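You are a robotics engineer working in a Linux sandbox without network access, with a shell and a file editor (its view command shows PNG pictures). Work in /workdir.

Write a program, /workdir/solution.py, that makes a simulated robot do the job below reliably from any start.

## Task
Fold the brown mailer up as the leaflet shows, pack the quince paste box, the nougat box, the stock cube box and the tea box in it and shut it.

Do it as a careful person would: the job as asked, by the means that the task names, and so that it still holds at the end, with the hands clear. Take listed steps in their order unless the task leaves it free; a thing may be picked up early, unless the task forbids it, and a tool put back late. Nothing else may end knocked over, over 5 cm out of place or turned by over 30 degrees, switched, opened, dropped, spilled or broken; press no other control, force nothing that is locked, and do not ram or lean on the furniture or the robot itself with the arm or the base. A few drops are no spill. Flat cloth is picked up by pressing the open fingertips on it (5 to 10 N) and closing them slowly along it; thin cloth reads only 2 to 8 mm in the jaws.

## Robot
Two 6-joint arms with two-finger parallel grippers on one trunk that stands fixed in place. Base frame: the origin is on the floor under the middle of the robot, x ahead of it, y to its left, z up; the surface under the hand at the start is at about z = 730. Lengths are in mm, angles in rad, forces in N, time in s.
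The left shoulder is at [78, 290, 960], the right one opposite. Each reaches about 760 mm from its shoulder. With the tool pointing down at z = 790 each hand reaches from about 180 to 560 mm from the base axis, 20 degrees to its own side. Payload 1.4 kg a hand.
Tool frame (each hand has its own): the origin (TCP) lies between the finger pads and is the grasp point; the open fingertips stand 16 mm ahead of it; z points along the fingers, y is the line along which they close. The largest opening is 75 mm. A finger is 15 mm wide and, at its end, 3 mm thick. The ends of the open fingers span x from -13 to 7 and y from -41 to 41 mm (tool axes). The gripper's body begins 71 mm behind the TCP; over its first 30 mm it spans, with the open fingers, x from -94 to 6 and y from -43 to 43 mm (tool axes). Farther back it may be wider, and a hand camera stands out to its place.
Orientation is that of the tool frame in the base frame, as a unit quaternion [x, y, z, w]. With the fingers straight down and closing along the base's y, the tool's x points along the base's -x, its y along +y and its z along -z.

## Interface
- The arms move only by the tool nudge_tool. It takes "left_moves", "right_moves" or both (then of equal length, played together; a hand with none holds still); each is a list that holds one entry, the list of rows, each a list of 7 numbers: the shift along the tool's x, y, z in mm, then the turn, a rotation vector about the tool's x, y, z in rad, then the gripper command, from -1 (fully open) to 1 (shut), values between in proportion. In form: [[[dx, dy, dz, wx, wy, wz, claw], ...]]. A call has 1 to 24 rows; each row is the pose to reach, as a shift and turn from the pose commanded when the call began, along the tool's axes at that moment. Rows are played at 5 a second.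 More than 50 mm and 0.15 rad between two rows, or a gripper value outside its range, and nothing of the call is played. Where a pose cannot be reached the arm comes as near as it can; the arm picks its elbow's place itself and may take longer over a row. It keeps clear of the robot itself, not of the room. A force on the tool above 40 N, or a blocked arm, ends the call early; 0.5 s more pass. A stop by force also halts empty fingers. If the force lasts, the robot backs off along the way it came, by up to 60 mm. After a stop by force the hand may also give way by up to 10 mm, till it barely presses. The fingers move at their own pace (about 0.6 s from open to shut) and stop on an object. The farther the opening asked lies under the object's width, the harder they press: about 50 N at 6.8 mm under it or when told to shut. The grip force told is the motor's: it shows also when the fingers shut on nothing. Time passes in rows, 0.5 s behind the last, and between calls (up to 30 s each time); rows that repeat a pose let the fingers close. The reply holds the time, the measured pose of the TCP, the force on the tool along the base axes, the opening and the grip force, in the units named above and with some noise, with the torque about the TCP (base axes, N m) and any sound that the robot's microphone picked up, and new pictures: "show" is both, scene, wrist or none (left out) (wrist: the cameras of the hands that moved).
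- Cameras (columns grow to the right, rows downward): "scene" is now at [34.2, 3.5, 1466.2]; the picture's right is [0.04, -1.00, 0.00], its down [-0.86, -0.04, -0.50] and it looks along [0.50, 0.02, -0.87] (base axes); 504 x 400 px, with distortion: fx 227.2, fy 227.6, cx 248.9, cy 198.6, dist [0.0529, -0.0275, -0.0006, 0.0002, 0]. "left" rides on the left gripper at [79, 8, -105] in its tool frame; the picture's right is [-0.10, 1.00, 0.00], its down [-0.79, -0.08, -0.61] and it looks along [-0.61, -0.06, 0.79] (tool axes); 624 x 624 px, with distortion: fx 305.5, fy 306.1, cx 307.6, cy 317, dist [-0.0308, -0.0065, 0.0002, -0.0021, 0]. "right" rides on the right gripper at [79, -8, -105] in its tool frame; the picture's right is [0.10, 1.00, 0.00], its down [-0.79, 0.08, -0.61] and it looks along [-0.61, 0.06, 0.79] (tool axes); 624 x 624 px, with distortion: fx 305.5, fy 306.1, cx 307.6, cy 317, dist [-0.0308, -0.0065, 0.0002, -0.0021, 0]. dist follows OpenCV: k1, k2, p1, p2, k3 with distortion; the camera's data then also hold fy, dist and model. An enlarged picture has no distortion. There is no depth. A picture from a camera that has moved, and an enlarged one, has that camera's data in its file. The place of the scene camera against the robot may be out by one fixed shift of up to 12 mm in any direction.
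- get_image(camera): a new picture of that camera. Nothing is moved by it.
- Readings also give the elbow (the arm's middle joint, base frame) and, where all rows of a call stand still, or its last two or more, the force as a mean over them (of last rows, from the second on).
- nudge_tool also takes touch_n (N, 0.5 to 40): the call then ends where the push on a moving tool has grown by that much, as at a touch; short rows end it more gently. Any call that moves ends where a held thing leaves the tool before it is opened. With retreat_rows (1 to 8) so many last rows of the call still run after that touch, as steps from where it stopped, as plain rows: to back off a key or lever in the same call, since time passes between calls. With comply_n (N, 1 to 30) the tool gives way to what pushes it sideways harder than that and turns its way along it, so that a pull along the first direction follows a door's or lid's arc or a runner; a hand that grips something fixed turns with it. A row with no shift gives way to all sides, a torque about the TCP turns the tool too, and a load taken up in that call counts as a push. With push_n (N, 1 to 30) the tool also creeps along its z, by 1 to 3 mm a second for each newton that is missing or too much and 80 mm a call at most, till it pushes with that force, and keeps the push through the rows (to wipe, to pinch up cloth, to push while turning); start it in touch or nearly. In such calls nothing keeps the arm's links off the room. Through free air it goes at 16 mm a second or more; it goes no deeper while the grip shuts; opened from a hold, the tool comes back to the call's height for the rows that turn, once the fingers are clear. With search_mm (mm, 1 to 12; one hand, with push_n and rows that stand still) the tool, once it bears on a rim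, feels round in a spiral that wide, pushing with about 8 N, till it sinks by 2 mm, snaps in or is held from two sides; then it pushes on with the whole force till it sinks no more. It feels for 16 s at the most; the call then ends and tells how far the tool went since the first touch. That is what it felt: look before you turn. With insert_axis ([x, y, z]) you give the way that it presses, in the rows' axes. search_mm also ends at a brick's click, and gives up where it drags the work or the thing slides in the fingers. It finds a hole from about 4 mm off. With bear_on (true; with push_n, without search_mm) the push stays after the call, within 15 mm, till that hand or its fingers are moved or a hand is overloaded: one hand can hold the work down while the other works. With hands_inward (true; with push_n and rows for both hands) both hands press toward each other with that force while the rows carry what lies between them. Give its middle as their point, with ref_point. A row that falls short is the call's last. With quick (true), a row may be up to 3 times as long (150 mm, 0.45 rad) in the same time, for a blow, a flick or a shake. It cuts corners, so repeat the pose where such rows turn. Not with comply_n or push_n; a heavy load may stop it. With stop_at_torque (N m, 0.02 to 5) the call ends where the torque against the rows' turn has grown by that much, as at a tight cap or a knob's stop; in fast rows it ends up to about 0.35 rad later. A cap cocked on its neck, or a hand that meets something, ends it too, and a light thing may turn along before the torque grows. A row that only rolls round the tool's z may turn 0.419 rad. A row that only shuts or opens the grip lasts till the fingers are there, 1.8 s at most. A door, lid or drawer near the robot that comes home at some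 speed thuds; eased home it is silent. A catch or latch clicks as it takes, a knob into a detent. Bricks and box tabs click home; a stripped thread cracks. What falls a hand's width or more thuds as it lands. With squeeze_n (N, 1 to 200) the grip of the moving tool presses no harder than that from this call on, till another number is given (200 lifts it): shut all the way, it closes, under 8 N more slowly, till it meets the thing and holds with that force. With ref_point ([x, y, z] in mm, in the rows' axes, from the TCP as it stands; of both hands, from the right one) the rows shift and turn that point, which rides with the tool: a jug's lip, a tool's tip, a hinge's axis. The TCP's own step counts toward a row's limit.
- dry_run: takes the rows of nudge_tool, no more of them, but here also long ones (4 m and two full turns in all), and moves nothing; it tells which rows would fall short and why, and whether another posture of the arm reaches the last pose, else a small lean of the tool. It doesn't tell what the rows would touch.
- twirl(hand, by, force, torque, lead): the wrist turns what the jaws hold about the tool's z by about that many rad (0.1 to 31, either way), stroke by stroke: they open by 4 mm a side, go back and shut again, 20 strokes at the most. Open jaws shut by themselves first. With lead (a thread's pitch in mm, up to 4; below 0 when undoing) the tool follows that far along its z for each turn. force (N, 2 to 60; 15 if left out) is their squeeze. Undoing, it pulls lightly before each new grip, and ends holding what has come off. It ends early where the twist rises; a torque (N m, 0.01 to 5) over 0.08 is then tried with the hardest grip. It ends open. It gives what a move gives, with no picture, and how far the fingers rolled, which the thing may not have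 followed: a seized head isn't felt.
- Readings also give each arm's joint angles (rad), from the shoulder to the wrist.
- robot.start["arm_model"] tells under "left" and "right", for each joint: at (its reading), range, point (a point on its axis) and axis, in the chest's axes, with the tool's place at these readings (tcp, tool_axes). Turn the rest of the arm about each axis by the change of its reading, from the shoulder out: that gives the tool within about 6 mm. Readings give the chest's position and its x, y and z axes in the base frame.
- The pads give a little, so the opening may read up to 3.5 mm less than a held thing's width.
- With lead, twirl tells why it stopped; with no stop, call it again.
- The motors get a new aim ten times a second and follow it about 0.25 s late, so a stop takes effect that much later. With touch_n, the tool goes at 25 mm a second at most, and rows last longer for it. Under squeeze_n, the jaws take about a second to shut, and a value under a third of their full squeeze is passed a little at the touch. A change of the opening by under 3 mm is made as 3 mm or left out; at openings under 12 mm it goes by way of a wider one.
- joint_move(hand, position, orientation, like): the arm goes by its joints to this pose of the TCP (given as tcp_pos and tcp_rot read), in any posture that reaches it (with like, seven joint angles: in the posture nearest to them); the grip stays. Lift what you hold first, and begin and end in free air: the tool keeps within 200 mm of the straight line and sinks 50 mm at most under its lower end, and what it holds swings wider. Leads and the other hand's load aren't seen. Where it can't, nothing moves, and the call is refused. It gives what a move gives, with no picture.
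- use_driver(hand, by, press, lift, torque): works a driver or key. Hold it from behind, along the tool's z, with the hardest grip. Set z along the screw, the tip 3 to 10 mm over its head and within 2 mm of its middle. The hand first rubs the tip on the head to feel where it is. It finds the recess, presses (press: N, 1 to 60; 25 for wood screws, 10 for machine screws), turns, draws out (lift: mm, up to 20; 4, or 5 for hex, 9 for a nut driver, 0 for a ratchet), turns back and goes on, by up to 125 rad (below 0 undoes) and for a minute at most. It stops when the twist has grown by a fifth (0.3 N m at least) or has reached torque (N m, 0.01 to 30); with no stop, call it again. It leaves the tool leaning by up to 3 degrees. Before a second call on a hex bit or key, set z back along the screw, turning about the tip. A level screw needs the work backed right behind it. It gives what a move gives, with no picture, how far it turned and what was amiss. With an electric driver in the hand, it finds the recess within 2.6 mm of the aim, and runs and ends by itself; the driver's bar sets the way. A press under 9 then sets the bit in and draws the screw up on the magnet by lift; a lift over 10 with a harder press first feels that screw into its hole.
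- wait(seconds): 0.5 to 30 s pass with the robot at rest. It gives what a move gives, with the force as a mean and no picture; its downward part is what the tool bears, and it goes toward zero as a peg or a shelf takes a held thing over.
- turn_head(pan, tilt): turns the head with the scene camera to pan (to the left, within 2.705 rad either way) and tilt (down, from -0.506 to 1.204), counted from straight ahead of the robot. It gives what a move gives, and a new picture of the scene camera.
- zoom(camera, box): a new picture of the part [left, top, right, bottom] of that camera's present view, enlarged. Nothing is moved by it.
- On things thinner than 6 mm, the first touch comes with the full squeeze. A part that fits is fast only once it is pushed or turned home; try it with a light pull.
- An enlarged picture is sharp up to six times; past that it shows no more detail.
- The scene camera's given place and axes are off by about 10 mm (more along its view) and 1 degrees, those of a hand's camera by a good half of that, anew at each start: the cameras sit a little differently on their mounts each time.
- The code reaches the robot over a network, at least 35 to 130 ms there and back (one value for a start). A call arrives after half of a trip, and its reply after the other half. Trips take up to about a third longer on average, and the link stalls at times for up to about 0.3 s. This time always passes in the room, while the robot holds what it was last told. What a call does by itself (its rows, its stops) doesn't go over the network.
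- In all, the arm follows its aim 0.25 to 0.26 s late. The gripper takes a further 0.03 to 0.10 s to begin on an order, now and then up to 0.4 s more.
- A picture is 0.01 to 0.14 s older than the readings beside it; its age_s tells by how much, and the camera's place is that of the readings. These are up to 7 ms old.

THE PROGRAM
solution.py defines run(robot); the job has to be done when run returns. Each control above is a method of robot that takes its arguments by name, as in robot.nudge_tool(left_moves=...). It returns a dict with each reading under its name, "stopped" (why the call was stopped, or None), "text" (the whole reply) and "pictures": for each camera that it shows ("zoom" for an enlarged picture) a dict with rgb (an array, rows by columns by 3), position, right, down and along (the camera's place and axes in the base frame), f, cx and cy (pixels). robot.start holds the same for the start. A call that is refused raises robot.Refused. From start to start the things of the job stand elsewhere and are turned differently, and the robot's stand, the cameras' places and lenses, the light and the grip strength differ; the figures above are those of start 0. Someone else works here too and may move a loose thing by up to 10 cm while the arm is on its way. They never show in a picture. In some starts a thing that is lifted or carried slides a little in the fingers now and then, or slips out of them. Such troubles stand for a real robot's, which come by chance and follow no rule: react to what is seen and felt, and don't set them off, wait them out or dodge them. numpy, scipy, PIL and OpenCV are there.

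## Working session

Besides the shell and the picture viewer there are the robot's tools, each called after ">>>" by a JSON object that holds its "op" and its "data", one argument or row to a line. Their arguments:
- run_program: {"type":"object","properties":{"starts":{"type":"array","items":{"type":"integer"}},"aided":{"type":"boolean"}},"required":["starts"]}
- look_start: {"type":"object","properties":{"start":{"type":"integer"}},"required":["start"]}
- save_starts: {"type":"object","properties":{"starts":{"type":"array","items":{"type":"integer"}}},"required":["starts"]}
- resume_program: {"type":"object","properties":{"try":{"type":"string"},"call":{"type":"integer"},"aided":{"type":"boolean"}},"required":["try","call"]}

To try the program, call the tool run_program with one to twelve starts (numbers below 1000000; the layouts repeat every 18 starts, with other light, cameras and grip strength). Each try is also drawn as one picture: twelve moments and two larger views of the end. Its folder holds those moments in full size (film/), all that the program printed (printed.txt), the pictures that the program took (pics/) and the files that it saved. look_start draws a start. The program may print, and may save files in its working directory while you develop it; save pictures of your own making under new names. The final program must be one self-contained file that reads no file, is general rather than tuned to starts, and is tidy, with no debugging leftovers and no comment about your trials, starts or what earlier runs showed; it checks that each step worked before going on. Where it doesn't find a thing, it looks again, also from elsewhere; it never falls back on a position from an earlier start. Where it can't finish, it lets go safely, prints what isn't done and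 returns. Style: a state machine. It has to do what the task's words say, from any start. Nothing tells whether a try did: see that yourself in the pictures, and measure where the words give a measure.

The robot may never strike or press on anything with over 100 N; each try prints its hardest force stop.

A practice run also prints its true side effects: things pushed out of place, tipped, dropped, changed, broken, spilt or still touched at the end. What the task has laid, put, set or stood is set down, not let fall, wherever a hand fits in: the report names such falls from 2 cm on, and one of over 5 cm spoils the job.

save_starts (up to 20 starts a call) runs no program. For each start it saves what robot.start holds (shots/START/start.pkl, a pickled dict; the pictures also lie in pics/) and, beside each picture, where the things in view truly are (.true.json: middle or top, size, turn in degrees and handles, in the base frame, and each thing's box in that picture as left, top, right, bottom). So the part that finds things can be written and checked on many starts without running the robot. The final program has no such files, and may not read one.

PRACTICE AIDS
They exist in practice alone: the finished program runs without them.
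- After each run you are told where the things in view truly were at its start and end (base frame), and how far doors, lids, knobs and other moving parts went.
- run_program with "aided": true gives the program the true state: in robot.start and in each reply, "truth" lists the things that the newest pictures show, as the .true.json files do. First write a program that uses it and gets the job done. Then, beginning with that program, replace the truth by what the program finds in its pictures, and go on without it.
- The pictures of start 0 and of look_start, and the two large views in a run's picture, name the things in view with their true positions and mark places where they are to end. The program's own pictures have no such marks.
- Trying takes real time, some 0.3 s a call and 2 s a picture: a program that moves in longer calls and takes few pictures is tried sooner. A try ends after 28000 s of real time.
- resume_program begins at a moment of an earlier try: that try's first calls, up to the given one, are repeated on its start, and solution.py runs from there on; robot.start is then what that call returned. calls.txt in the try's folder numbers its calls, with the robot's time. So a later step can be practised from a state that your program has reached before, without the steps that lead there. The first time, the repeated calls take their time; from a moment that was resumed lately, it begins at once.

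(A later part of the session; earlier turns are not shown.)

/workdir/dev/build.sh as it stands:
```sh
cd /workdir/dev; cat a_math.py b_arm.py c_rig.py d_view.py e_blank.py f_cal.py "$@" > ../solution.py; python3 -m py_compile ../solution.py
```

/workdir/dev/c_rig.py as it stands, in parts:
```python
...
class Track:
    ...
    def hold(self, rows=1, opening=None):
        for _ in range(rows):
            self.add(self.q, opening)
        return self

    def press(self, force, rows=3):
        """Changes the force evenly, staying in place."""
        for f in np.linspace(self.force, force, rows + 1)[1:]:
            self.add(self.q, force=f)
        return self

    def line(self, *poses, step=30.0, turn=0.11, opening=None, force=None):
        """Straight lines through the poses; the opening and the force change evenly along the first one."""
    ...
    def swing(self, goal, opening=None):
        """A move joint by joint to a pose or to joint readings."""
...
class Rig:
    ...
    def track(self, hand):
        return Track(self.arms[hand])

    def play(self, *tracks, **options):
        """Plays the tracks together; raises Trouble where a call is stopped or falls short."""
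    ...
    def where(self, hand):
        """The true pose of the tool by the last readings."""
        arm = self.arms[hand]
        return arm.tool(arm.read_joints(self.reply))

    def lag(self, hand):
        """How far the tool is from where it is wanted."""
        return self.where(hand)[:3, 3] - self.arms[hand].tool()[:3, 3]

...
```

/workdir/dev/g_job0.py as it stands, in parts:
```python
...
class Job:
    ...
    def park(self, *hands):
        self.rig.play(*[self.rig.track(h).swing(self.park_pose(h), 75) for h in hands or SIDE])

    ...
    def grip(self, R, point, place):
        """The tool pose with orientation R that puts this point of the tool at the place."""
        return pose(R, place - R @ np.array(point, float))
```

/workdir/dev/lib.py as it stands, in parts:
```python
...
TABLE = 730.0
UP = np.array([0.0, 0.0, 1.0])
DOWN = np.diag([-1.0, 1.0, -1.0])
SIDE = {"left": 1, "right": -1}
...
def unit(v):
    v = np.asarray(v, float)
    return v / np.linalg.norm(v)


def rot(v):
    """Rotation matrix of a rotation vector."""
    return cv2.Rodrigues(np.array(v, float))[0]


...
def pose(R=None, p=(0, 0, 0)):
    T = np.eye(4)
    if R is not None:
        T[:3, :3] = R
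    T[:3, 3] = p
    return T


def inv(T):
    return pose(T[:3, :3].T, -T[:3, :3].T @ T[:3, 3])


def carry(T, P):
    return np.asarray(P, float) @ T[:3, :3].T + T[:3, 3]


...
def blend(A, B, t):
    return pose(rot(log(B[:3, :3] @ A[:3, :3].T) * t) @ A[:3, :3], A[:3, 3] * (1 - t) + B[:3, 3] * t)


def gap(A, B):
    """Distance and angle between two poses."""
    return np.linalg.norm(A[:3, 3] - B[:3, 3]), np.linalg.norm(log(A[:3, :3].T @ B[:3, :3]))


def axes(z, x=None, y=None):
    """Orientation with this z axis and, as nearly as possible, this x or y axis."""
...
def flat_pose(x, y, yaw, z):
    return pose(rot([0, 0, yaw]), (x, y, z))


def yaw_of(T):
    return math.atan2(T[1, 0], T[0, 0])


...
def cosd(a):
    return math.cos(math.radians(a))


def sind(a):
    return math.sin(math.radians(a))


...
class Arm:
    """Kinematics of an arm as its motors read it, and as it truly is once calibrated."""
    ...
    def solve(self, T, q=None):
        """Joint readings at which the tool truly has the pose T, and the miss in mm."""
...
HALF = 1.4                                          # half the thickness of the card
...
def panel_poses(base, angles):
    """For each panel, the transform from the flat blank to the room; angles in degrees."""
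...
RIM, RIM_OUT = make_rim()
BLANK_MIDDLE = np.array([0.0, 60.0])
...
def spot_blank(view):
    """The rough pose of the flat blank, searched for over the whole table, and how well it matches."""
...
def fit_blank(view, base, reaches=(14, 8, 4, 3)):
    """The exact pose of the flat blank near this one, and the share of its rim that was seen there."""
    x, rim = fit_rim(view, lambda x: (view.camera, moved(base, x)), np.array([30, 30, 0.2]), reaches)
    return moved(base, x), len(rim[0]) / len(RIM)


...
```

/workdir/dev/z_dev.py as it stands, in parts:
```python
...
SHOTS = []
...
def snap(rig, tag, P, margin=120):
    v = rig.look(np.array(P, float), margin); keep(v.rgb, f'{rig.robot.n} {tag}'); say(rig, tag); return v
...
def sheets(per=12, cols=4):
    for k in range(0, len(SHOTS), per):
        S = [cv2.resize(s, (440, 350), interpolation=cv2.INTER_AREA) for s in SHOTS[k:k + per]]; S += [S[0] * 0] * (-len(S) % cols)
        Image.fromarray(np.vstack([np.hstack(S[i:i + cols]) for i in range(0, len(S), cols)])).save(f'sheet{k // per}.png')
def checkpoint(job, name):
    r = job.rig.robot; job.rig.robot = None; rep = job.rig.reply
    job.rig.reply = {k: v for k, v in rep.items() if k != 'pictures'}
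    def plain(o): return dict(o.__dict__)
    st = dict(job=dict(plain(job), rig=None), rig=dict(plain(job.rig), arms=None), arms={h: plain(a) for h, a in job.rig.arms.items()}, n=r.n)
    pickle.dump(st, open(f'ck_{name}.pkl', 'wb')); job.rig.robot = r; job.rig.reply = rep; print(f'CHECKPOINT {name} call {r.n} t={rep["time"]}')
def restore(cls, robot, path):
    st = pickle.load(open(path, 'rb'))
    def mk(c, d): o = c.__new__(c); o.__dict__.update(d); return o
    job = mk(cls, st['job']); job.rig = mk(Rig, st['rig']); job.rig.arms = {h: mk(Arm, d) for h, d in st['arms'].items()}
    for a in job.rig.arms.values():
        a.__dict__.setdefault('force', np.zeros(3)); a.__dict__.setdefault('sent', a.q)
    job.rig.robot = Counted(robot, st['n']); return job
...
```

>>> {"op": "resume_program", "data": {
  "try": "008_start11",
  "call": 18,
  "aided": true
}}

```text
start 11: the program ran to its end; ended at 134 s after 33 calls; force stops 0; side effects: none; picture: runs/021_start11/film.png
truly, at the start (base frame, mm): brown mailer middle [392.0, 9.0, 731.0], turned -80.0 degrees; quince paste box middle [584.0, 423.0, 739.0], turned 153.0 degrees; brown mailer inside top [396.0, 10.0, 733.0], turned -80.0 degrees; nougat box middle [426.0, -305.0, 739.0], turned -129.0 degrees; stock cube box middle [591.0, 259.0, 739.0], turned -99.0 degrees; tea box middle [580.0, -180.0, 739.0], turned -139.0 degrees; brown mailer left inner wall middle [360.0, 197.0, 731.0], turned to 0.0 degrees (shut 90.0, open 0.0); brown mailer left wall top middle [365.0, 166.0, 731.0], turned to 0.0 degrees (shut 90.0, open 0.0); brown mailer left outer wall middle [370.0, 135.0, 731.0], turned to -0.0 degrees (shut 90.0, open 0.0); brown mailer left front ear middle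 [289.0, 113.0, 731.0], turned to -0.0 degrees (shut 90.0, open 0.0); brown mailer left back ear middle [454.0, 142.0, 731.0], turned to 0.0 degrees (shut 90.0, open 0.0); brown mailer right front ear middle [330.0, -123.0, 731.0], turned to -0.0 degrees (shut 90.0, open 0.0); brown mailer front wall middle [309.0, -5.0, 731.0], turned to 0.0 degrees (shut 90.0, open 0.0); brown mailer right outer wall middle [414.0, -116.0, 731.0], turned to -0.0 degrees (shut 90.0, open 0.0); brown mailer left lid wing middle [541.0, 145.0, 731.0], turned to 0.0 degrees (shut 90.0, open 0.0); brown mailer right wall top middle [419.0, -147.0, 731.0], turned to 0.0 degrees (shut 90.0, open 0.0)
truly, at the end (base frame, mm): brown mailer middle [396.0, 7.0, 732.0], turned -141.0 degrees; quince paste box middle [584.0, 423.0, 739.0], turned 153.0 degrees; brown mailer inside top [398.0, 4.0, 733.0], turned -141.0 degrees; nougat box middle [426.0, -305.0, 739.0], turned -129.0 degrees; stock cube box middle [591.0, 259.0, 739.0], turned -99.0 degrees; tea box middle [561.0, -269.0, 739.0], turned -83.0 degrees; brown mailer right lid wing middle [420.0, -192.0, 732.0], turned to 0.2 degrees (shut 90.0, open 0.0); brown mailer right back ear middle [356.0, -133.0, 732.0], turned to 0.2 degrees (shut 90.0, open 0.0); brown mailer left front ear middle [435.0, 148.0, 732.0], turned to 0.1 degrees (shut 90.0, open 0.0); brown mailer right inner wall middle [249.0, -113.0, 732.0], turned to 0.1 degrees (shut 90.0, open 0.0); brown mailer right wall top middle [273.0, -94.0, 732.0], turned to 0.1 degrees (shut 90.0, open 0.0)
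truly, parts that move: brown mailer left inner wall turns from 90 (shut) to 0 (open) degrees: 0 at the start, -0.2 to 0 on the way, -0 at the end; brown mailer left wall top turns from 90 (shut) to 0 (open) degrees: 0 at the start, -0.2 to 0.1 on the way, 0.1 at the end; brown mailer left outer wall turns from 90 (shut) to 0 (open) degrees: -0 at the start, -0 to 0.3 on the way, 0 at the end; brown mailer left front ear turns from 90 (shut) to 0 (open) degrees: -0 at the start, -0 to 0.2 on the way, 0.1 at the end; brown mailer left back ear turns from 90 (shut) to 0 (open) degrees: 0 at the start, 0 to 0.3 on the way, 0.2 at the end; brown mailer right front ear turns from 90 (shut) to 0 (open) degrees: -0 at the start, -0 to 0.7 on the way, 0.6 at the end; brown mailer front wall turns from 90 (shut) to 0 (open) degrees: 0 at the start, 0 to 0.1 on the way, 0.1 at the end; brown mailer right outer wall turns from 90 (shut) to 0 (open) degrees: -0 at the start, -0 to -0 on the way, -0 at the end
in [91.2 27.6  1.5]
[21] in [392.0, 9.0, 731.0] -80.0 0 
end [91.2 31.3  1.2] [0.0, -1.6, 3.5]
[23] end [390.0, -15.0, 732.0] -30.0 0 
[26] after [387.0, -22.0, 732.0] -29.0 0 
goal [390. -30.] -20.0 got [390.1 -21. ] -29.425897615919173 0.9623655913978495
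in [-92.6  29.5   1.7]
[29] in [387.0, -22.0, 732.0] -29.0 0 
end [-91.4  33.3   1.8] [-2.8, 1.2, 3.3]
[31] end [382.0, -7.0, 731.0] -81.0 0 
[34] after [375.0, -3.0, 732.0] -82.0 0 Rfe=1
goal [370.   0.] -90.0 got [377.8  -2.1] -82.26080990974877 0.956989247311828
in [-92.1  27.3   1.1]
[37] in [375.0, -3.0, 731.0] -82.0 0 
end [-91.1  35.5   0.7] [-2.7, 3.1, 5.7]
[40] end [402.0, 28.0, 731.0] -150.0 0 
[43] after [397.0, 38.0, 732.0] -151.0 0 
goal [400.  50.] -160.0 got [401.   39.5] -151.66325056261272 0.978494623655914
in [94.8 26.6  4.1]
[46] in [397.0, 38.0, 731.0] -151.0 0 Rfe=1
end [89.9 26.1  3.9] [-2.6, 0.9, 4.3]
[48] end [396.0, 7.0, 732.0] -141.0 0 
[51] after [396.0, 7.0, 732.0] -141.0 0 
goal [350.   0.] -110.0 got [399.2   8.7] -141.0335229315546 0.9731182795698925
```

```bash
cd /workdir/dev; cat > x14.py <<'EOF'
def shift(job, hand, su, sv, goal, N=3.0, W=14, tilt=9, flip=1, lean=1):
    rig = job.rig
    base = job.base
    R = axes(np.array([lean * su * sind(tilt), 0, -cosd(tilt)]), x=np.array([0, -flip, 0.]))
    low = -np.sign(R[2, 1]); key = (0, low * (W / 2 + 1.4), 16)
    local = lambda du, w: job.grip(R, key, np.array([su * 91.7 + du, sv * 29.5, w - HALF]))
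    rig.play(rig.track(hand).swing(base @ local(0, 50), W).line(base @ local(0, 10), step=12).hold(2))
    rig.play(rig.track(hand).line(base @ local(0, 1), step=3).press((0, 0, -N), 2).line(base @ local(-6, 1), base @ local(6, 1), base @ local(0, 1), step=3).hold(2))
    mid = pose(None, (*BLANK_MIDDLE, 0))
    d, a = gap(base @ mid, goal @ mid); n = int(max(d, a * 120) / 6) + 1
    P = [blend(base @ mid, goal @ mid, i / n) @ inv(mid) @ local(0, 1) for i in range(n + 1)]
    t = rig.track(hand)
    for A, B in zip(P, P[1:]):
        t.line(B, force=0.5 * N * unit(carry(B, key) - carry(A, key)) - N * UP)
    rig.play(t.hold(2))
    rig.play(rig.track(hand).press((0, 0, 0), 2).line(goal @ local(0, 60), step=15)); job.park(hand)
    view = snap(rig, 'after', carry(goal, RIM), 60)
    b, score = spot_blank(view); job.base, share = fit_blank(view, b)
    print('goal', goal[:2, 3], math.degrees(yaw_of(goal)), 'got', job.base[:2, 3], math.degrees(yaw_of(job.base)), share)
def run(robot):
    job = restore(Job, robot, '/workdir/runs/008_start11/ck_cal.pkl'); rig = job.rig
    try:
        P = lambda x, y, psi: flat_pose(x, y, math.radians(psi - 90), TABLE + HALF)
        shift(job, 'left', -1, 1, P(390, 70, -90))
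        checkpoint(job, 'side')
    finally:
        sheets()
EOF
sh build.sh g_job0.py z_dev.py x14.py
```

```text
(no output)
```

>>> {"op": "resume_program", "data": {
  "try": "008_start11",
  "call": 18,
  "aided": true
}}

```text
start 11: the program crashed; ended at 80 s after 7 calls; force stops 0; side effects: none; picture: runs/022_start11/film.png
truly, at the start (base frame, mm): brown mailer middle [392.0, 9.0, 731.0], turned -80.0 degrees; quince paste box middle [584.0, 423.0, 739.0], turned 153.0 degrees; brown mailer inside top [396.0, 10.0, 733.0], turned -80.0 degrees; nougat box middle [426.0, -305.0, 739.0], turned -129.0 degrees; stock cube box middle [591.0, 259.0, 739.0], turned -99.0 degrees; tea box middle [580.0, -180.0, 739.0], turned -139.0 degrees; brown mailer left inner wall middle [360.0, 197.0, 731.0], turned to 0.0 degrees (shut 90.0, open 0.0); brown mailer left wall top middle [365.0, 166.0, 731.0], turned to 0.0 degrees (shut 90.0, open 0.0); brown mailer left outer wall middle [370.0, 135.0, 731.0], turned to -0.0 degrees (shut 90.0, open 0.0); brown mailer left front ear middle [289.0, 113.0, 731.0], turned to -0.0 degrees (shut 90.0, open 0.0); brown mailer left back ear middle [454.0, 142.0, 731.0], turned to 0.0 degrees (shut 90.0, open 0.0); brown mailer right front ear middle [330.0, -123.0, 731.0], turned to -0.0 degrees (shut 90.0, open 0.0); brown mailer front wall middle [309.0, -5.0, 731.0], turned to 0.0 degrees (shut 90.0, open 0.0); brown mailer right outer wall middle [414.0, -116.0, 731.0], turned to -0.0 degrees (shut 90.0, open 0.0); brown mailer left lid wing middle [541.0, 145.0, 731.0], turned to 0.0 degrees (shut 90.0, open 0.0); brown mailer right wall top middle [419.0, -147.0, 731.0], turned to 0.0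 degrees (shut 90.0, open 0.0)
truly, at the end (base frame, mm): brown mailer middle [379.0, 60.0, 732.0], turned -171.0 degrees; quince paste box middle [584.0, 423.0, 739.0], turned 153.0 degrees; brown mailer inside top [380.0, 56.0, 733.0], turned -171.0 degrees; nougat box middle [426.0, -305.0, 739.0], turned -129.0 degrees; stock cube box middle [591.0, 259.0, 739.0], turned -99.0 degrees; tea box middle [552.0, -235.0, 739.0], turned -87.0 degrees; brown mailer tuck flap middle [417.0, -185.0, 732.0], turned to -0.0 degrees (shut 90.0, open 0.0); brown mailer front wall middle [367.0, 144.0, 732.0], turned to -0.0 degrees (shut 90.0, open 0.0); brown mailer right lid wing middle [299.0, -124.0, 732.0], turned to 0.1 degrees (shut 90.0, open 0.0); brown mailer right front ear middle [248.0, 124.0, 732.0], turned to 0.0 degrees (shut 90.0, open 0.0); brown mailer left front ear middle [485.0, 161.0, 732.0], turned to 0.0 degrees (shut 90.0, open 0.0); brown mailer lid middle [405.0, -107.0, 732.0], turned to 0.1 degrees (shut 90.0, open 0.0)
truly, parts that move: brown mailer left inner wall turns from 90 (shut) to 0 (open) degrees: 0 at the start, -0.2 to 0 on the way, -0.2 at the end; brown mailer left wall top turns from 90 (shut) to 0 (open) degrees: 0 at the start, -0.2 to 0 on the way, -0.2 at the end; brown mailer left outer wall turns from 90 (shut) to 0 (open) degrees: -0 at the start, -0 to 0.9 on the way, 0.9 at the end; brown mailer left front ear turns from 90 (shut) to 0 (open) degrees: -0 at the start, -0 to -0 on the way, 0 at the end; brown mailer left back ear turns from 90 (shut) to 0 (open) degrees: 0 at the start, 0 to 0 on the way, 0 at the end; brown mailer right front ear turns from 90 (shut) to 0 (open) degrees: -0 at the start, -0 to -0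 on the way, 0 at the end; brown mailer front wall turns from 90 (shut) to 0 (open) degrees: 0 at the start, 0 to 0 on the way, -0 at the end; brown mailer right outer wall turns from 90 (shut) to 0 (open) degrees: -0 at the start, -0 to 0.1 on the way, 0.1 at the end
[25] after [379.0, 60.0, 732.0] -171.0 0 
goal [390.  70.] -180.0 got [383.6  61.6] -171.7525669367278 0.9086021505376344
Traceback (most recent call last):
  File "solution.py", line 805, in run
    checkpoint(job, 'side')
    ~~~~~~~~~~^^^^^^^^^^^^^
  File "solution.py", line 768, in checkpoint
    pickle.dump(st, open(f'ck_{name}.pkl', 'wb')); job.rig.robot = r; job.rig.reply = rep; print(f'CHECKPOINT {name} call {r.n} t={rep["time"]}')
                                                                                                                                   ~~~^^^^^^^^
KeyError: 'time'
```

```bash
cd /workdir/dev; sed -i 's/ t={rep\["time"\]}//' z_dev.py; cat > x15.py <<'EOF'
def run(robot):
    job = restore(Job, robot, '/workdir/runs/022_start11/ck_side.pkl'); rig = job.rig
    try:
        at, way = job.at, job.way
        R = axes(way(0, cosd(40), -sind(40)), x=way(1, 0, 0))
        pin = lambda w: job.grip(R, (0, 0, 16), at(0, -20, w))
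        rig.play(rig.track('left').swing(pin(60), 0).line(pin(12), step=15).hold(2))
        rig.play(rig.track('left').line(pin(4), step=3).press((0,0,-15)).hold(2)); print(rig.lag('left'), rig.reply['left_contact_force'])
        a, W = 75, 50
        e, out, xdir = ((0, 274.6), np.array([0, 1.]), (1, 0, 0))
        R = axes(way(*(-out * cosd(a)), -sind(a)), x=way(*xdir)); low = -np.sign(R[2, 1])
        tip = lambda d, w: job.grip(R, (0, low * (W / 2), 16), at(*(e + out * d), w + 3 * cosd(a)))
        push = lambda h, up: way(*(-out * h), up)
        arc = lambda th, r: (-51.3 + r * cosd(th), r * sind(th))
        def go(tag, *P, step=3, pic=False, F=None, rows=0, hold=2):
            t = rig.track('right').line(*[tip(*p) for p in P], step=step, force=None if rows else F)
            if rows: t.press(F, rows)
            rig.play(t.hold(hold))
            T = inv(job.base) @ rig.where('right'); p = carry(T, (0, low * (W / 2), 16)) + [0, 0, HALF]; f = np.array(rig.reply['right_contact_force']) @ job.base[:3,:3]
            print(tag, 'd,w', np.array([(p[:2] - e) @ out, p[2] - 3 * cosd(a)]), 'H,V', np.array([f[:2] @ out, f[2]]), end=' ')
            snap(rig, f'{tag}', [at(0, 270, 20), at(0, 0, 20)], 60)
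            if not pic: SHOTS.pop()
        rig.play(rig.track('right').swing(tip(10, 40), W))
        go('above', (6, 7), step=12)
        go('down', (6, 0))
        go('butt', (-7, 0))
        H = 5
        go('load', (-1, 0), F=push(H, -2), step=2)
        go('up', F=push(H, 1.0), rows=2, hold=0)
        go('up', (-1, 5), (-1.5, 10), hold=0, pic=True)
        go('up', (-3, 20), hold=0, pic=True)
        go('up', (-6, 30), F=push(3, 1), hold=0, pic=True)
        go('up', (-12, 45), hold=0, pic=True)
        go('up', (-20, 60), hold=0, pic=True)
        go('up', (-35, 85), hold=0, pic=True)
        go('rel', (-20, 60), (-5, 30), (10, 20), F=push(0, 0), step=8, pic=True)
    finally:
        sheets()
EOF
sh build.sh g_job0.py z_dev.py x15.py
```

```text
(no output)
```

>>> {"op": "resume_program", "data": {
  "try": "022_start11",
  "call": 25,
  "aided": true
}}

```text
start 11: the program ran to its end; ended at 112 s after 27 calls; force stops 0; side effects: ob box is still touched; picture: runs/023_start11/film.png
truly, at the start (base frame, mm): brown mailer middle [392.0, 9.0, 731.0], turned -80.0 degrees; quince paste box middle [584.0, 423.0, 739.0], turned 153.0 degrees; brown mailer inside top [396.0, 10.0, 733.0], turned -80.0 degrees; nougat box middle [426.0, -305.0, 739.0], turned -129.0 degrees; stock cube box middle [591.0, 259.0, 739.0], turned -99.0 degrees; tea box middle [580.0, -180.0, 739.0], turned -139.0 degrees; brown mailer left inner wall middle [360.0, 197.0, 731.0], turned to 0.0 degrees (shut 90.0, open 0.0); brown mailer left wall top middle [365.0, 166.0, 731.0], turned to 0.0 degrees (shut 90.0, open 0.0); brown mailer left outer wall middle [370.0, 135.0, 731.0], turned to -0.0 degrees (shut 90.0, open 0.0); brown mailer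 left front ear middle [289.0, 113.0, 731.0], turned to -0.0 degrees (shut 90.0, open 0.0); brown mailer left back ear middle [454.0, 142.0, 731.0], turned to 0.0 degrees (shut 90.0, open 0.0); brown mailer right front ear middle [330.0, -123.0, 731.0], turned to -0.0 degrees (shut 90.0, open 0.0); brown mailer front wall middle [309.0, -5.0, 731.0], turned to 0.0 degrees (shut 90.0, open 0.0); brown mailer right outer wall middle [414.0, -116.0, 731.0], turned to -0.0 degrees (shut 90.0, open 0.0); brown mailer left lid wing middle [541.0, 145.0, 731.0], turned to 0.0 degrees (shut 90.0, open 0.0); brown mailer right wall top middle [419.0, -147.0, 731.0], turned to 0.0 degrees (shut 90.0, open 0.0)
truly, at the end (base frame, mm): brown mailer middle [379.0, 60.0, 731.0], turned -171.0 degrees; quince paste box middle [584.0, 423.0, 739.0], turned 153.0 degrees; brown mailer inside top [380.0, 56.0, 733.0], turned -171.0 degrees; nougat box middle [426.0, -305.0, 739.0], turned -129.0 degrees; stock cube box middle [591.0, 259.0, 739.0], turned -99.0 degrees; tea box middle [552.0, -235.0, 739.0], turned -87.0 degrees; brown mailer tuck flap middle [417.0, -185.0, 734.0], turned to 1.3 degrees (shut 90.0, open 0.0); brown mailer front wall middle [366.0, 144.0, 732.0], turned to 0.0 degrees (shut 90.0, open 0.0); brown mailer lid middle [405.0, -107.0, 732.0], turned to 0.6 degrees (shut 90.0, open 0.0); brown mailer back wall middle [392.0, -24.0, 732.0], turned to 0.0 degrees (shut 90.0, open 0.0); brown mailer left front ear middle [485.0, 161.0, 732.0], turned to 0.0 degrees (shut 90.0, open 0.0); brown mailer left outer wall middle [505.0, 79.0, 732.0], turned to 0.8 degrees (shut 90.0, open 0.0); brown mailer right front ear middle [248.0, 124.0, 732.0], turned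 to 0.0 degrees (shut 90.0, open 0.0); brown mailer right outer wall middle [254.0, 41.0, 732.0], turned to 0.1 degrees (shut 90.0, open 0.0); brown mailer left lid wing middle [512.0, -91.0, 732.0], turned to 0.1 degrees (shut 90.0, open 0.0); brown mailer right lid wing middle [298.0, -124.0, 732.0], turned to 0.2 degrees (shut 90.0, open 0.0)
truly, parts that move: brown mailer left inner wall turns from 90 (shut) to 0 (open) degrees: 0 at the start, -0.2 to 0 on the way, -0.2 at the end; brown mailer left wall top turns from 90 (shut) to 0 (open) degrees: 0 at the start, -0.2 to 0 on the way, -0.2 at the end; brown mailer left outer wall turns from 90 (shut) to 0 (open) degrees: -0 at the start, -0 to 0.9 on the way, 0.8 at the end; brown mailer left front ear turns from 90 (shut) to 0 (open) degrees: -0 at the start, -0 to -0 on the way, 0 at the end; brown mailer left back ear turns from 90 (shut) to 0 (open) degrees: 0 at the start, 0 to 0 on the way, 0 at the end; brown mailer right front ear turns from 90 (shut) to 0 (open) degrees: -0 at the start, -0 to -0 on the way, 0 at the end; brown mailer front wall turns from 90 (shut) to 0 (open) degrees: 0 at the start, 0 to 0 on the way, 0 at the end; brown mailer right outer wall turns from 90 (shut) to 0 (open) degrees: -0 at the start, -0 to 0.1 on the way, 0.1 at the end
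[-0.6  1.7 -2.7] [1.7, 1.7, 17.7]
above d,w [5.2 8.6] H,V [-0.3  1. ] [30] above [379.0, 60.0, 731.0] -171.0 0 Louter=1
down d,w [5.3 1.3] H,V [0.7 2.5] [32] down [379.0, 60.0, 731.0] -171.0 0 Louter=1
butt d,w [4.  1.1] H,V [3.4 3.6] [34] butt [379.0, 60.0, 731.0] -171.0 0 Louter=1
load d,w [-5.1  1.1] H,V [4.5 5. ] [36] load [379.0, 60.0, 731.0] -171.0 0 Louter=1
up d,w [-5.6  2. ] H,V [3.6 0.6] [38] up [379.0, 60.0, 731.0] -171.0 0 Louter=1
up d,w [-5.4  8.7] H,V [ 4.4 -2.5] [40] up [379.0, 60.0, 731.0] -171.0 0 back=1 Louter=1 lid=1
up d,w [-6.2 19.6] H,V [ 5.6 -2.7] [42] up [379.0, 60.0, 731.0] -171.0 0 back=3 Louter=1 lid=3
up d,w [-6.3 30. ] H,V [ 2.7 -1.4] [44] up [379.0, 60.0, 731.0] -171.0 0 back=4 Louter=1 lid=4
up d,w [-9.8 45.5] H,V [ 2.5 -1. ] [46] up [379.0, 60.0, 731.0] -171.0 0 back=6 Louter=1 lid=6 tuck=1
up d,w [-31.8  62.2] H,V [-0.3 -0.7] [48] up [379.0, 60.0, 731.0] -171.0 0 Louter=1 tuck=1
up d,w [-47.   87.1] H,V [-0.4 -1.1] [50] up [379.0, 60.0, 731.0] -171.0 0 Louter=1 tuck=1
rel d,w [11.7 20.7] H,V [0.  0.4] [52] rel [379.0, 60.0, 731.0] -171.0 0 Louter=1 tuck=1
```

```bash
cd /workdir/dev; cat > x15.py <<'EOF'
def run(robot):
    job = restore(Job, robot, '/workdir/runs/022_start11/ck_side.pkl'); rig = job.rig
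    try:
        at, way = job.at, job.way
        R = axes(way(0, cosd(40), -sind(40)), x=way(1, 0, 0))
        pin = lambda w: job.grip(R, (0, 0, 16), at(0, -20, w))
        rig.play(rig.track('left').swing(pin(60), 0).line(pin(12), step=15).hold(2))
        rig.play(rig.track('left').line(pin(4), step=3).press((0,0,-22)).hold(2)); print(rig.lag('left'), rig.reply['left_contact_force'])
        a, W = 70, 50
        e, out, xdir = ((0, 274.6), np.array([0, 1.]), (1, 0, 0))
        R = axes(way(*(-out * cosd(a)), -sind(a)), x=way(*xdir)); low = -np.sign(R[2, 1])
        tip = lambda d, w: job.grip(R, (0, low * (W / 2), 16), at(*(e + out * d), w + 3 * cosd(a)))
        push = lambda h, up: way(*(-out * h), up)
        def chain(th):
            p = carry(panel_poses(np.eye(4), dict(back=th, lid=.9 * th, tuck=.2 * th))['tuck'], (0, 274.6, 0)); return p[1] - 274.6, p[2]
        def tell(tag, pic):
            T = inv(job.base) @ rig.where('right'); p = carry(T, (0, low * (W / 2), 16)) + [0, 0, HALF]; f = np.array(rig.reply['right_contact_force']) @ job.base[:3,:3]
            print(tag, 'tip', p, 'lag', rig.lag('right') @ job.base[:3,:3], 'F', f, end=' ')
            snap(rig, f'{tag}', [at(0, 270, 20), at(0, 0, 20)], 60)
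            if not pic: SHOTS.pop()
        def go(tag, *P, step=3, pic=False, F=None, rows=0, hold=2):
            t = rig.track('right').line(*[tip(*p) for p in P], step=step, force=None if rows else F)
            if rows: t.press(F, rows)
            rig.play(t.hold(hold)); tell(tag, pic)
        rig.play(rig.track('right').swing(tip(10, 40), W))
        go('above', (6, 7), step=12)
        go('down', (6, 1))
        go('butt', (-9, 1))
        H = 5
        go('load', (-3, 1), F=push(H, -1), step=2)
        for th in (2, 6, 10, 15, 20, 25, 30):
            d, w = chain(th); c = unit([218 + d, w])
            go(f'up{th}', (d - 3, w), F=push(H * c[0], -H * c[1] + 1), step=5, hold=0, pic=th in (10, 20, 30))
        go('rel', *[chain(t) for t in (20, 10, 5)], (20, 20), F=push(0, 0), step=12, pic=True)
        W = 0
        def under(th, r=45, p=None):
            p = np.clip(th - 25, 25, 80) if p is None else p
            return job.grip(axes(way(0, -cosd(p), -sind(p)), x=way(1, 0, 0)), (0, 0, 16), at(0, 56.5 + r * cosd(th) + 4.4 * sind(th), HALF + r * sind(th) - 4.4 * cosd(th)))
        start = lambda v, w: job.grip(axes(way(0, -cosd(28), -sind(28)), x=way(1, 0, 0)), (0, 0, 16), at(0, v, w))
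        rig.play(rig.track('right').line(start(300, 30), opening=0).line(start(290, 7), step=10).hold(2)); tell('pre', 1)
        rig.play(rig.track('right').line(start(200, 7), step=15).hold(2)); tell('200', 1)
        rig.play(rig.track('right').line(start(150, 7), step=15).hold(2)); tell('150', 1)
        rig.play(rig.track('right').line(start(104, 7), step=15).hold(2)); tell('104', 1)
        checkpoint(job, 'under')
        for th in (25, 40, 55, 70, 85, 100, 115, 130, 115, 100, 85, 70):
            rig.play(rig.track('right').line(under(th), step=6).hold(2)); tell(f'th{th}', th in (40, 70, 100, 130))
    finally:
        sheets()
EOF
sh build.sh g_job0.py z_dev.py x15.py
```

```text
(no output)
```

>>> {"op": "resume_program", "data": {
  "try": "022_start11",
  "call": 25,
  "aided": true
}}

```text
start 11: the program ran to its end; ended at 143 s after 59 calls; force stops 0; side effects: ob box is still touched; picture: runs/024_start11/film.png
truly, at the start (base frame, mm): brown mailer middle [392.0, 9.0, 731.0], turned -80.0 degrees; quince paste box middle [584.0, 423.0, 739.0], turned 153.0 degrees; brown mailer inside top [396.0, 10.0, 733.0], turned -80.0 degrees; nougat box middle [426.0, -305.0, 739.0], turned -129.0 degrees; stock cube box middle [591.0, 259.0, 739.0], turned -99.0 degrees; tea box middle [580.0, -180.0, 739.0], turned -139.0 degrees; brown mailer left inner wall middle [360.0, 197.0, 731.0], turned to 0.0 degrees (shut 90.0, open 0.0); brown mailer left wall top middle [365.0, 166.0, 731.0], turned to 0.0 degrees (shut 90.0, open 0.0); brown mailer left outer wall middle [370.0, 135.0, 731.0], turned to -0.0 degrees (shut 90.0, open 0.0); brown mailer left front ear middle [289.0, 113.0, 731.0], turned to -0.0 degrees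 (shut 90.0, open 0.0); brown mailer left back ear middle [454.0, 142.0, 731.0], turned to 0.0 degrees (shut 90.0, open 0.0); brown mailer right front ear middle [330.0, -123.0, 731.0], turned to -0.0 degrees (shut 90.0, open 0.0); brown mailer front wall middle [309.0, -5.0, 731.0], turned to 0.0 degrees (shut 90.0, open 0.0); brown mailer right outer wall middle [414.0, -116.0, 731.0], turned to -0.0 degrees (shut 90.0, open 0.0); brown mailer left lid wing middle [541.0, 145.0, 731.0], turned to 0.0 degrees (shut 90.0, open 0.0); brown mailer right wall top middle [419.0, -147.0, 731.0], turned to 0.0 degrees (shut 90.0, open 0.0)
truly, at the end (base frame, mm): brown mailer middle [379.0, 62.0, 731.0], turned -171.0 degrees; quince paste box middle [584.0, 423.0, 739.0], turned 153.0 degrees; brown mailer inside top [380.0, 58.0, 733.0], turned -171.0 degrees; nougat box middle [391.0, -194.0, 742.0], turned -173.0 degrees; stock cube box middle [591.0, 259.0, 739.0], turned -99.0 degrees; tea box middle [552.0, -235.0, 739.0], turned -87.0 degrees; brown mailer back wall middle [393.0, -22.0, 732.0], turned to 0.0 degrees (shut 90.0, open 0.0); brown mailer front wall middle [366.0, 146.0, 732.0], turned to 0.5 degrees (shut 90.0, open 0.0); brown mailer lid middle [406.0, -104.0, 732.0], turned to -0.1 degrees (shut 90.0, open 0.0); brown mailer left front ear middle [484.0, 164.0, 732.0], turned to 0.1 degrees (shut 90.0, open 0.0); brown mailer left back ear middle [511.0, -2.0, 732.0], turned to 0.1 degrees (shut 90.0, open 0.0); brown mailer left outer wall middle [505.0, 82.0, 732.0], turned to 0.6 degrees (shut 90.0, open 0.0); brown mailer right back ear middle [274.0, -40.0, 732.0], turned to 0.3 degrees (shut 90.0, open 0.0); brown mailer right front ear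 middle [248.0, 125.0, 732.0], turned to 0.3 degrees (shut 90.0, open 0.0); brown mailer right outer wall middle [254.0, 42.0, 732.0], turned to 0.4 degrees (shut 90.0, open 0.0); brown mailer left lid wing middle [513.0, -88.0, 732.0], turned to 0.1 degrees (shut 90.0, open 0.0)
truly, parts that move: brown mailer left inner wall turns from 90 (shut) to 0 (open) degrees: 0 at the start, 0 to 0 on the way, 0 at the end; brown mailer left wall top turns from 90 (shut) to 0 (open) degrees: 0 at the start, -0.2 to 0 on the way, -0.2 at the end; brown mailer left outer wall turns from 90 (shut) to 0 (open) degrees: -0 at the start, -0 to 0.9 on the way, 0.6 at the end; brown mailer left front ear turns from 90 (shut) to 0 (open) degrees: -0 at the start, -0 to 0.1 on the way, 0.1 at the end; brown mailer left back ear turns from 90 (shut) to 0 (open) degrees: 0 at the start, 0 to 0.1 on the way, 0.1 at the end; brown mailer right front ear turns from 90 (shut) to 0 (open) degrees: -0 at the start, -0 to 0.3 on the way, 0.3 at the end; brown mailer front wall turns from 90 (shut) to 0 (open) degrees: 0 at the start, 0 to 0.5 on the way, 0.5 at the end; brown mailer right outer wall turns from 90 (shut) to 0 (open) degrees: -0 at the start, -0 to 0.4 on the way, 0.4 at the end
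2.4 241.7  65.1] lag [  2.2 -18.4   1. ] F [-0.9  1.6 -2.1] [42] up10 [379.0, 60.0, 731.0] -171.0 0 Louter=1 tuck=1
up15 tip [  2.5 232.4  93.6] lag [  2.2 -15.2  -0.4] F [-0.8  0.7 -1. ] [44] up15 [379.0, 60.0, 731.0] -171.0 0 Louter=1 tuck=1
up20 tip [  3.6 215.1 119.8] lag [  3.3 -15.5  -1.7] F [-0.2 -1.2 -1. ] [46] up20 [379.0, 60.0, 731.0] -171.0 0 Louter=1 tuck=1
up25 tip [  2.3 197.  143.4] lag [  2.  -12.7  -2.6] F [ 1.6  0.1 -1. ] [48] up25 [379.0, 60.0, 731.0] -171.0 0 Louter=1
up30 tip [  2.  175.5 158.9] lag [ 1.9 -9.9 -7.9] F [-0.5 -0.4 -0.9] [50] up30 [379.0, 60.0, 731.0] -171.0 0 Louter=1
rel tip [  2.1 295.6  20.2] lag [ 1.9  1.  -0.9] F [ 2.6 -0.2  0.2] [52] rel [379.0, 60.0, 731.0] -171.0 0 Louter=1 tuck=1
pre tip [ -0.8 290.3  13.3] lag [-0.7  0.3  6.2] F [1.  0.6 3.3] [54] pre [379.0, 60.0, 731.0] -171.0 0 Louter=1 tuck=1
200 tip [  2.3 213.1  10.4] lag [ 2.4 13.   3.6] F [-0.1  6.   1.7] [56] 200 [379.0, 60.0, 731.0] -171.0 0 Louter=1 tuck=1
150 tip [  2.1 141.5  37.1] lag [ 1.8 -8.3 29.6] F [ 1.4 -1.9  7.9] [58] 150 [379.0, 62.0, 731.0] -171.0 0 
104 tip [ -4.4 105.   17.1] lag [-4.2  1.1 10. ] F [-0.3  0.3  0.9] [60] 104 [379.0, 62.0, 731.0] -171.0 0 
CHECKPOINT under call 60
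th25 tip [-2.8 99.4 22.1] lag [-2.7  0.3  5.7] F [-0.6  0.2  0.1] [62] th25 [379.0, 62.0, 731.0] -171.0 0 
th40 tip [ 3.2 94.8 23.1] lag [ 3.1  1.  -3.8] F [-1.4  0.8 -1.7] [64] th40 [379.0, 62.0, 731.0] -171.0 0 
th55 tip [ 3.6 88.1 32.3] lag [ 3.4  2.2 -3.4] F [-1.8  0.4 -2.2] [66] th55 [379.0, 62.0, 731.0] -171.0 0 
th70 tip [ 0.7 77.2 41.2] lag [ 0.6  1.1 -1. ] F [-0.9  0.3 -1.2] [68] th70 [379.0, 62.0, 731.0] -171.0 0 
th85 tip [ 2.  65.8 44.7] lag [ 1.8  0.9 -1.1] F [-0.1  0.3 -1.2] [70] th85 [379.0, 62.0, 731.0] -171.0 0 
th100 tip [ 0.9 53.1 47.5] lag [0.9 0.1 1. ] F [2.9 1.7 0.1] [72] th100 [379.0, 62.0, 731.0] -171.0 0 
th115 tip [-0.3 42.7 44.9] lag [-0.3  1.2  0.8] F [ 1.9  1.2 -0.1] [74] th115 [379.0, 62.0, 731.0] -171.0 0 
th130 tip [-1.2 31.3 39.9] lag [-1.2  0.3  1.2] F [2.6 1.1 1.2] [76] th130 [379.0, 62.0, 731.0] -171.0 0 
th115 tip [ 2.7 43.2 37.7] lag [ 2.4  1.5 -6.3] F [-3.8 -2.2 -0.7] [78] th115 [379.0, 62.0, 731.0] -171.0 0 
th100 tip [ 2.4 53.9 41.8] lag [ 2.2  0.7 -4.6] F [-2.8 -2.3 -0.6] [80] th100 [379.0, 62.0, 731.0] -171.0 0 
th85 tip [ 1.  66.4 42.4] lag [ 0.9  1.5 -3.4] F [-2.4 -0.7 -1.7] [82] th85 [379.0, 62.0, 731.0] -171.0 0 
th70 tip [-0.3 76.7 42.2] lag [-0.2  0.7  0. ] F [0.1 0.1 0.8] [84] th70 [379.0, 62.0, 731.0] -171.0 0
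```

```bash
cd /workdir; head -9 runs/024_start11/printed.txt
```

```text
[-4.2  2.8 -5.1] [1.9, 2.2, 23.6]
above tip [ -0.7 279.    9.2] lag [-0.8 -1.7  1.1] F [ 0.9 -0.4  1.2] [30] above [379.0, 60.0, 731.0] -171.0 0 Louter=1
down tip [  0.5 279.5   2.8] lag [ 0.4 -1.2  0.7] F [0.8 0.5 0.7] [32] down [379.0, 60.0, 731.0] -171.0 0 Louter=1
butt tip [ -0.1 270.6   2.5] lag [-0.1  4.7  0.2] F [-1.9  1.5  1.8] [34] butt [379.0, 60.0, 731.0] -171.0 0 Louter=1
load tip [  0.4 269.3   2.3] lag [ 0.2 -2.4  0.2] F [2.  4.5 2.6] [36] load [379.0, 60.0, 731.0] -171.0 0 Louter=1
up2 tip [  0.2 269.1  12.8] lag [ 0.1 -2.1 -1.2] F [-3.2  3.8 -2.6] [38] up2 [379.0, 60.0, 731.0] -171.0 0 back=1 Louter=1 lid=2
up6 tip [ -0.1 266.5  37.9] lag [-0.3 -1.4 -1.9] F [-1.2  5.2 -2.4] [40] up6 [379.0, 60.0, 731.0] -171.0 0 back=5 Louter=1 lid=5 tuck=1
up10 tip [  2.4 241.7  65.1] lag [  2.2 -18.4   1. ] F [-0.9  1.6 -2.1] [42] up10 [379.0, 60.0, 731.0] -171.0 0 Louter=1 tuck=1
up15 tip [  2.5 232.4  93.6] lag [  2.2 -15.2  -0.4] F [-0.8  0.7 -1. ] [44] up15 [379.0, 60.0, 731.0] -171.0 0 Louter=1 tuck=1
```

View /workdir/runs/024_start11/sheet0.png

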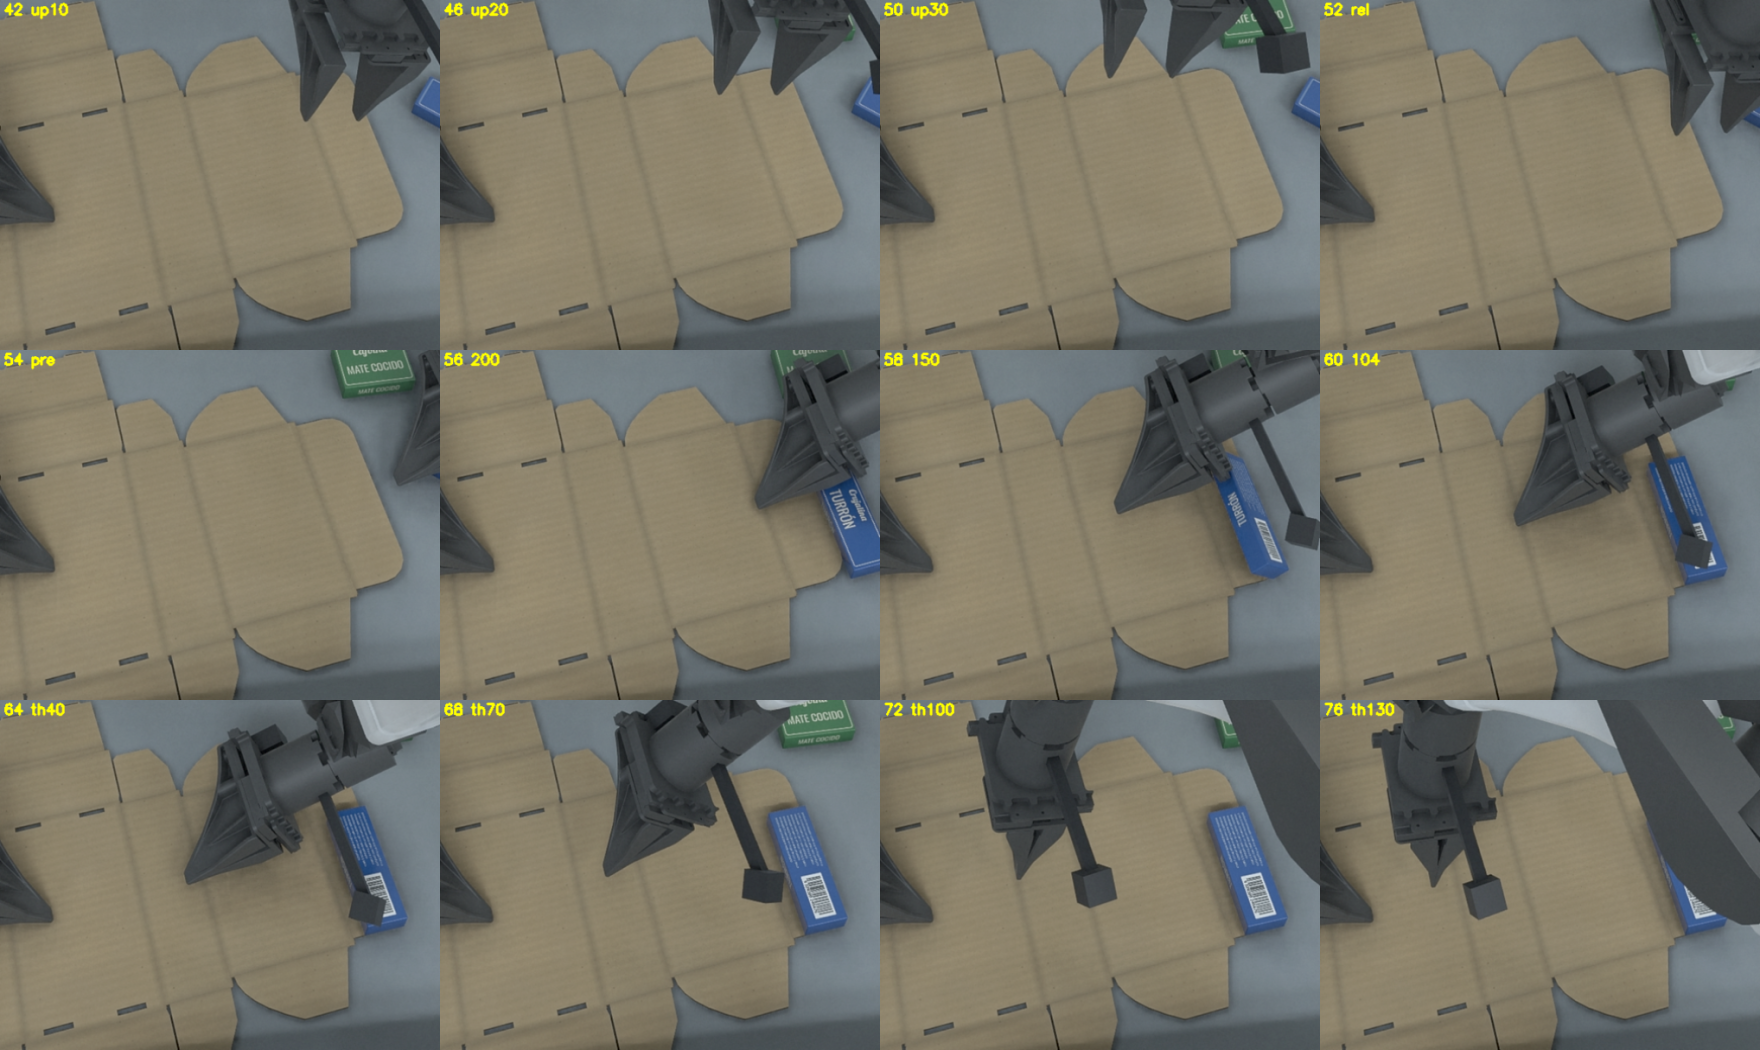

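```bash
cd /workdir/dev; cat a_math.py b_arm.py c_rig.py d_view.py e_blank.py f_cal.py > lib.py; cat > m2.py <<'EOF'
from lib import *
import pickle, json
np.set_printoptions(precision=0, suppress=True, linewidth=190)
st=pickle.load(open(f'../shots/0/start.pkl','rb')); arms={h:Arm(h,st) for h in SIDE}
for s in range(18):
    tr={t['name']:t for t in json.load(open(f'../shots/{s}/pics/000_scene.true.json'))['things']}
    out=[]
    for n in ('quince paste box','stock cube box','nougat box','tea box'):
        t=tr[n]; c=np.array(t['centre']); h='left' if c[1]>0 else 'right'; a=arms[h]
        L=rot([0,0,np.radians(t['yaw'])]); best=None
        for side,tilt in sorted([(b,k) for b in (0,5,-5,10,-10,15,-15) for k in range(-60,61,10)],key=lambda z:abs(z[0])*4+abs(z[1])):
            for f in (1,-1):
                R=L@rot([np.radians(side),0,0])@rot([0,np.radians(tilt),0])@rot([0,0,np.pi*(f<0)])@DOWN
                if all(a.solve(pose(R,(c[0],c[1],z)))[1]<1 for z in (748,790)): best=(side,tilt,f);break
            if best: break
        out.append(f'{n[:3]} {c[:2]} r{np.hypot(c[0]-60,abs(c[1])-300):.0f} {best}')
    print(s,' | '.join(out))
EOF
python3 m2.py
```

```text
0 qui [622. 264.] r563 (0, 30, -1) | sto [480. 388.] r429 (0, 0, 1) | nou [ 327. -226.] r277 (0, 0, -1) | tea [ 563. -261.] r505 (0, 0, 1)
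1 qui [424. 272.] r365 (0, 0, 1) | sto [314. 303.] r254 (0, 0, 1) | nou [ 302. -346.] r246 (0, 0, 1) | tea [ 489. -282.] r429 (0, 0, -1)
2 qui [552. 295.] r492 (0, 10, -1) | sto [420. 352.] r364 (0, 0, -1) | nou [ 373. -368.] r320 (0, 0, -1) | tea [ 556. -388.] r504 (0, 10, -1)
3 qui [483. 420.] r440 (0, 0, -1) | sto [306. 436.] r281 (0, 0, -1) | nou [ 272. -265.] r215 (0, 0, 1) | tea [ 496. -188.] r450 (0, 0, -1)
4 qui [510. 369.] r455 (0, 0, -1) | sto [382. 404.] r338 (0, 0, 1) | nou [ 421. -336.] r363 (0, 0, 1) | tea [ 584. -266.] r525 (0, -10, 1)
5 qui [547. 339.] r489 (0, 0, 1) | sto [327. 262.] r270 (0, 0, 1) | nou [ 398. -339.] r340 (0, 0, -1) | tea [ 538. -157.] r499 (0, 0, -1)
6 qui [379. 304.] r319 (0, 0, 1) | sto [447. 176.] r406 (0, 0, 1) | nou [ 272. -411.] r239 (0, 0, 1) | tea [ 555. -279.] r495 (0, 0, -1)
7 qui [429. 279.] r370 (0, 0, 1) | sto [259. 338.] r203 (0, 0, 1) | nou [ 249. -258.] r194 (0, 0, 1) | tea [ 422. -252.] r365 (0, 0, 1)
8 qui [537. 213.] r485 (0, 0, 1) | sto [283. 264.] r226 (0, 0, 1) | nou [ 352. -368.] r300 (0, 0, 1) | tea [ 529. -375.] r475 (0, 0, 1)
9 qui [368. 378.] r318 (0, 0, 1) | sto [237. 290.] r177 (0, 0, -1) | nou [ 358. -353.] r303 (0, 0, 1) | tea [ 539. -371.] r484 (0, 0, 1)
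10 qui [586. 232.] r530 (0, -10, 1) | sto [462. 293.] r402 (0, 0, 1) | nou [ 577. -325.] r518 (0, -10, 1) | tea [ 411. -419.] r371 (0, 0, -1)
11 qui [584. 423.] r538 (0, 20, -1) | sto [591. 259.] r533 (0, 0, 1) | nou [ 426. -305.] r366 (0, 0, -1) | tea [ 580. -180.] r534 (0, 20, -1)
12 qui [614. 389.] r561 (0, 20, -1) | sto [472. 487.] r452 (0, 0, 1) | nou [ 420. -191.] r376 (0, 0, -1) | tea [ 624. -183.] r576 (0, 30, -1)
13 qui [579. 317.] r519 (0, 10, -1) | sto [425. 274.] r366 (0, 0, 1) | nou [ 416. -356.] r360 (0, 0, -1) | tea [ 673. -393.] r620 (0, 40, -1)
14 qui [609. 252.] r551 (0, 20, -1) | sto [495. 337.] r437 (0, 0, 1) | nou [ 464. -359.] r408 (0, 0, 1) | tea [ 554. -218.] r501 (0, 0, 1)
15 qui [401. 312.] r341 (0, 0, 1) | sto [457. 485.] r438 (0, 0, 1) | nou [ 437. -299.] r377 (0, 0, -1) | tea [ 559. -198.] r509 (0, 10, -1)
16 qui [570. 236.] r514 (0, 0, 1) | sto [353. 344.] r296 (0, 0, -1) | nou [ 372. -340.] r315 (0, 0, 1) | tea [ 536. -314.] r476 (0, 0, 1)
17 qui [451. 347.] r394 (0, 0, 1) | sto [260. 424.] r235 (0, 0, 1) | nou [ 286. -312.] r226 (0, 0, 1) | tea [ 490. -204.] r441 (0, 0, -1)
```

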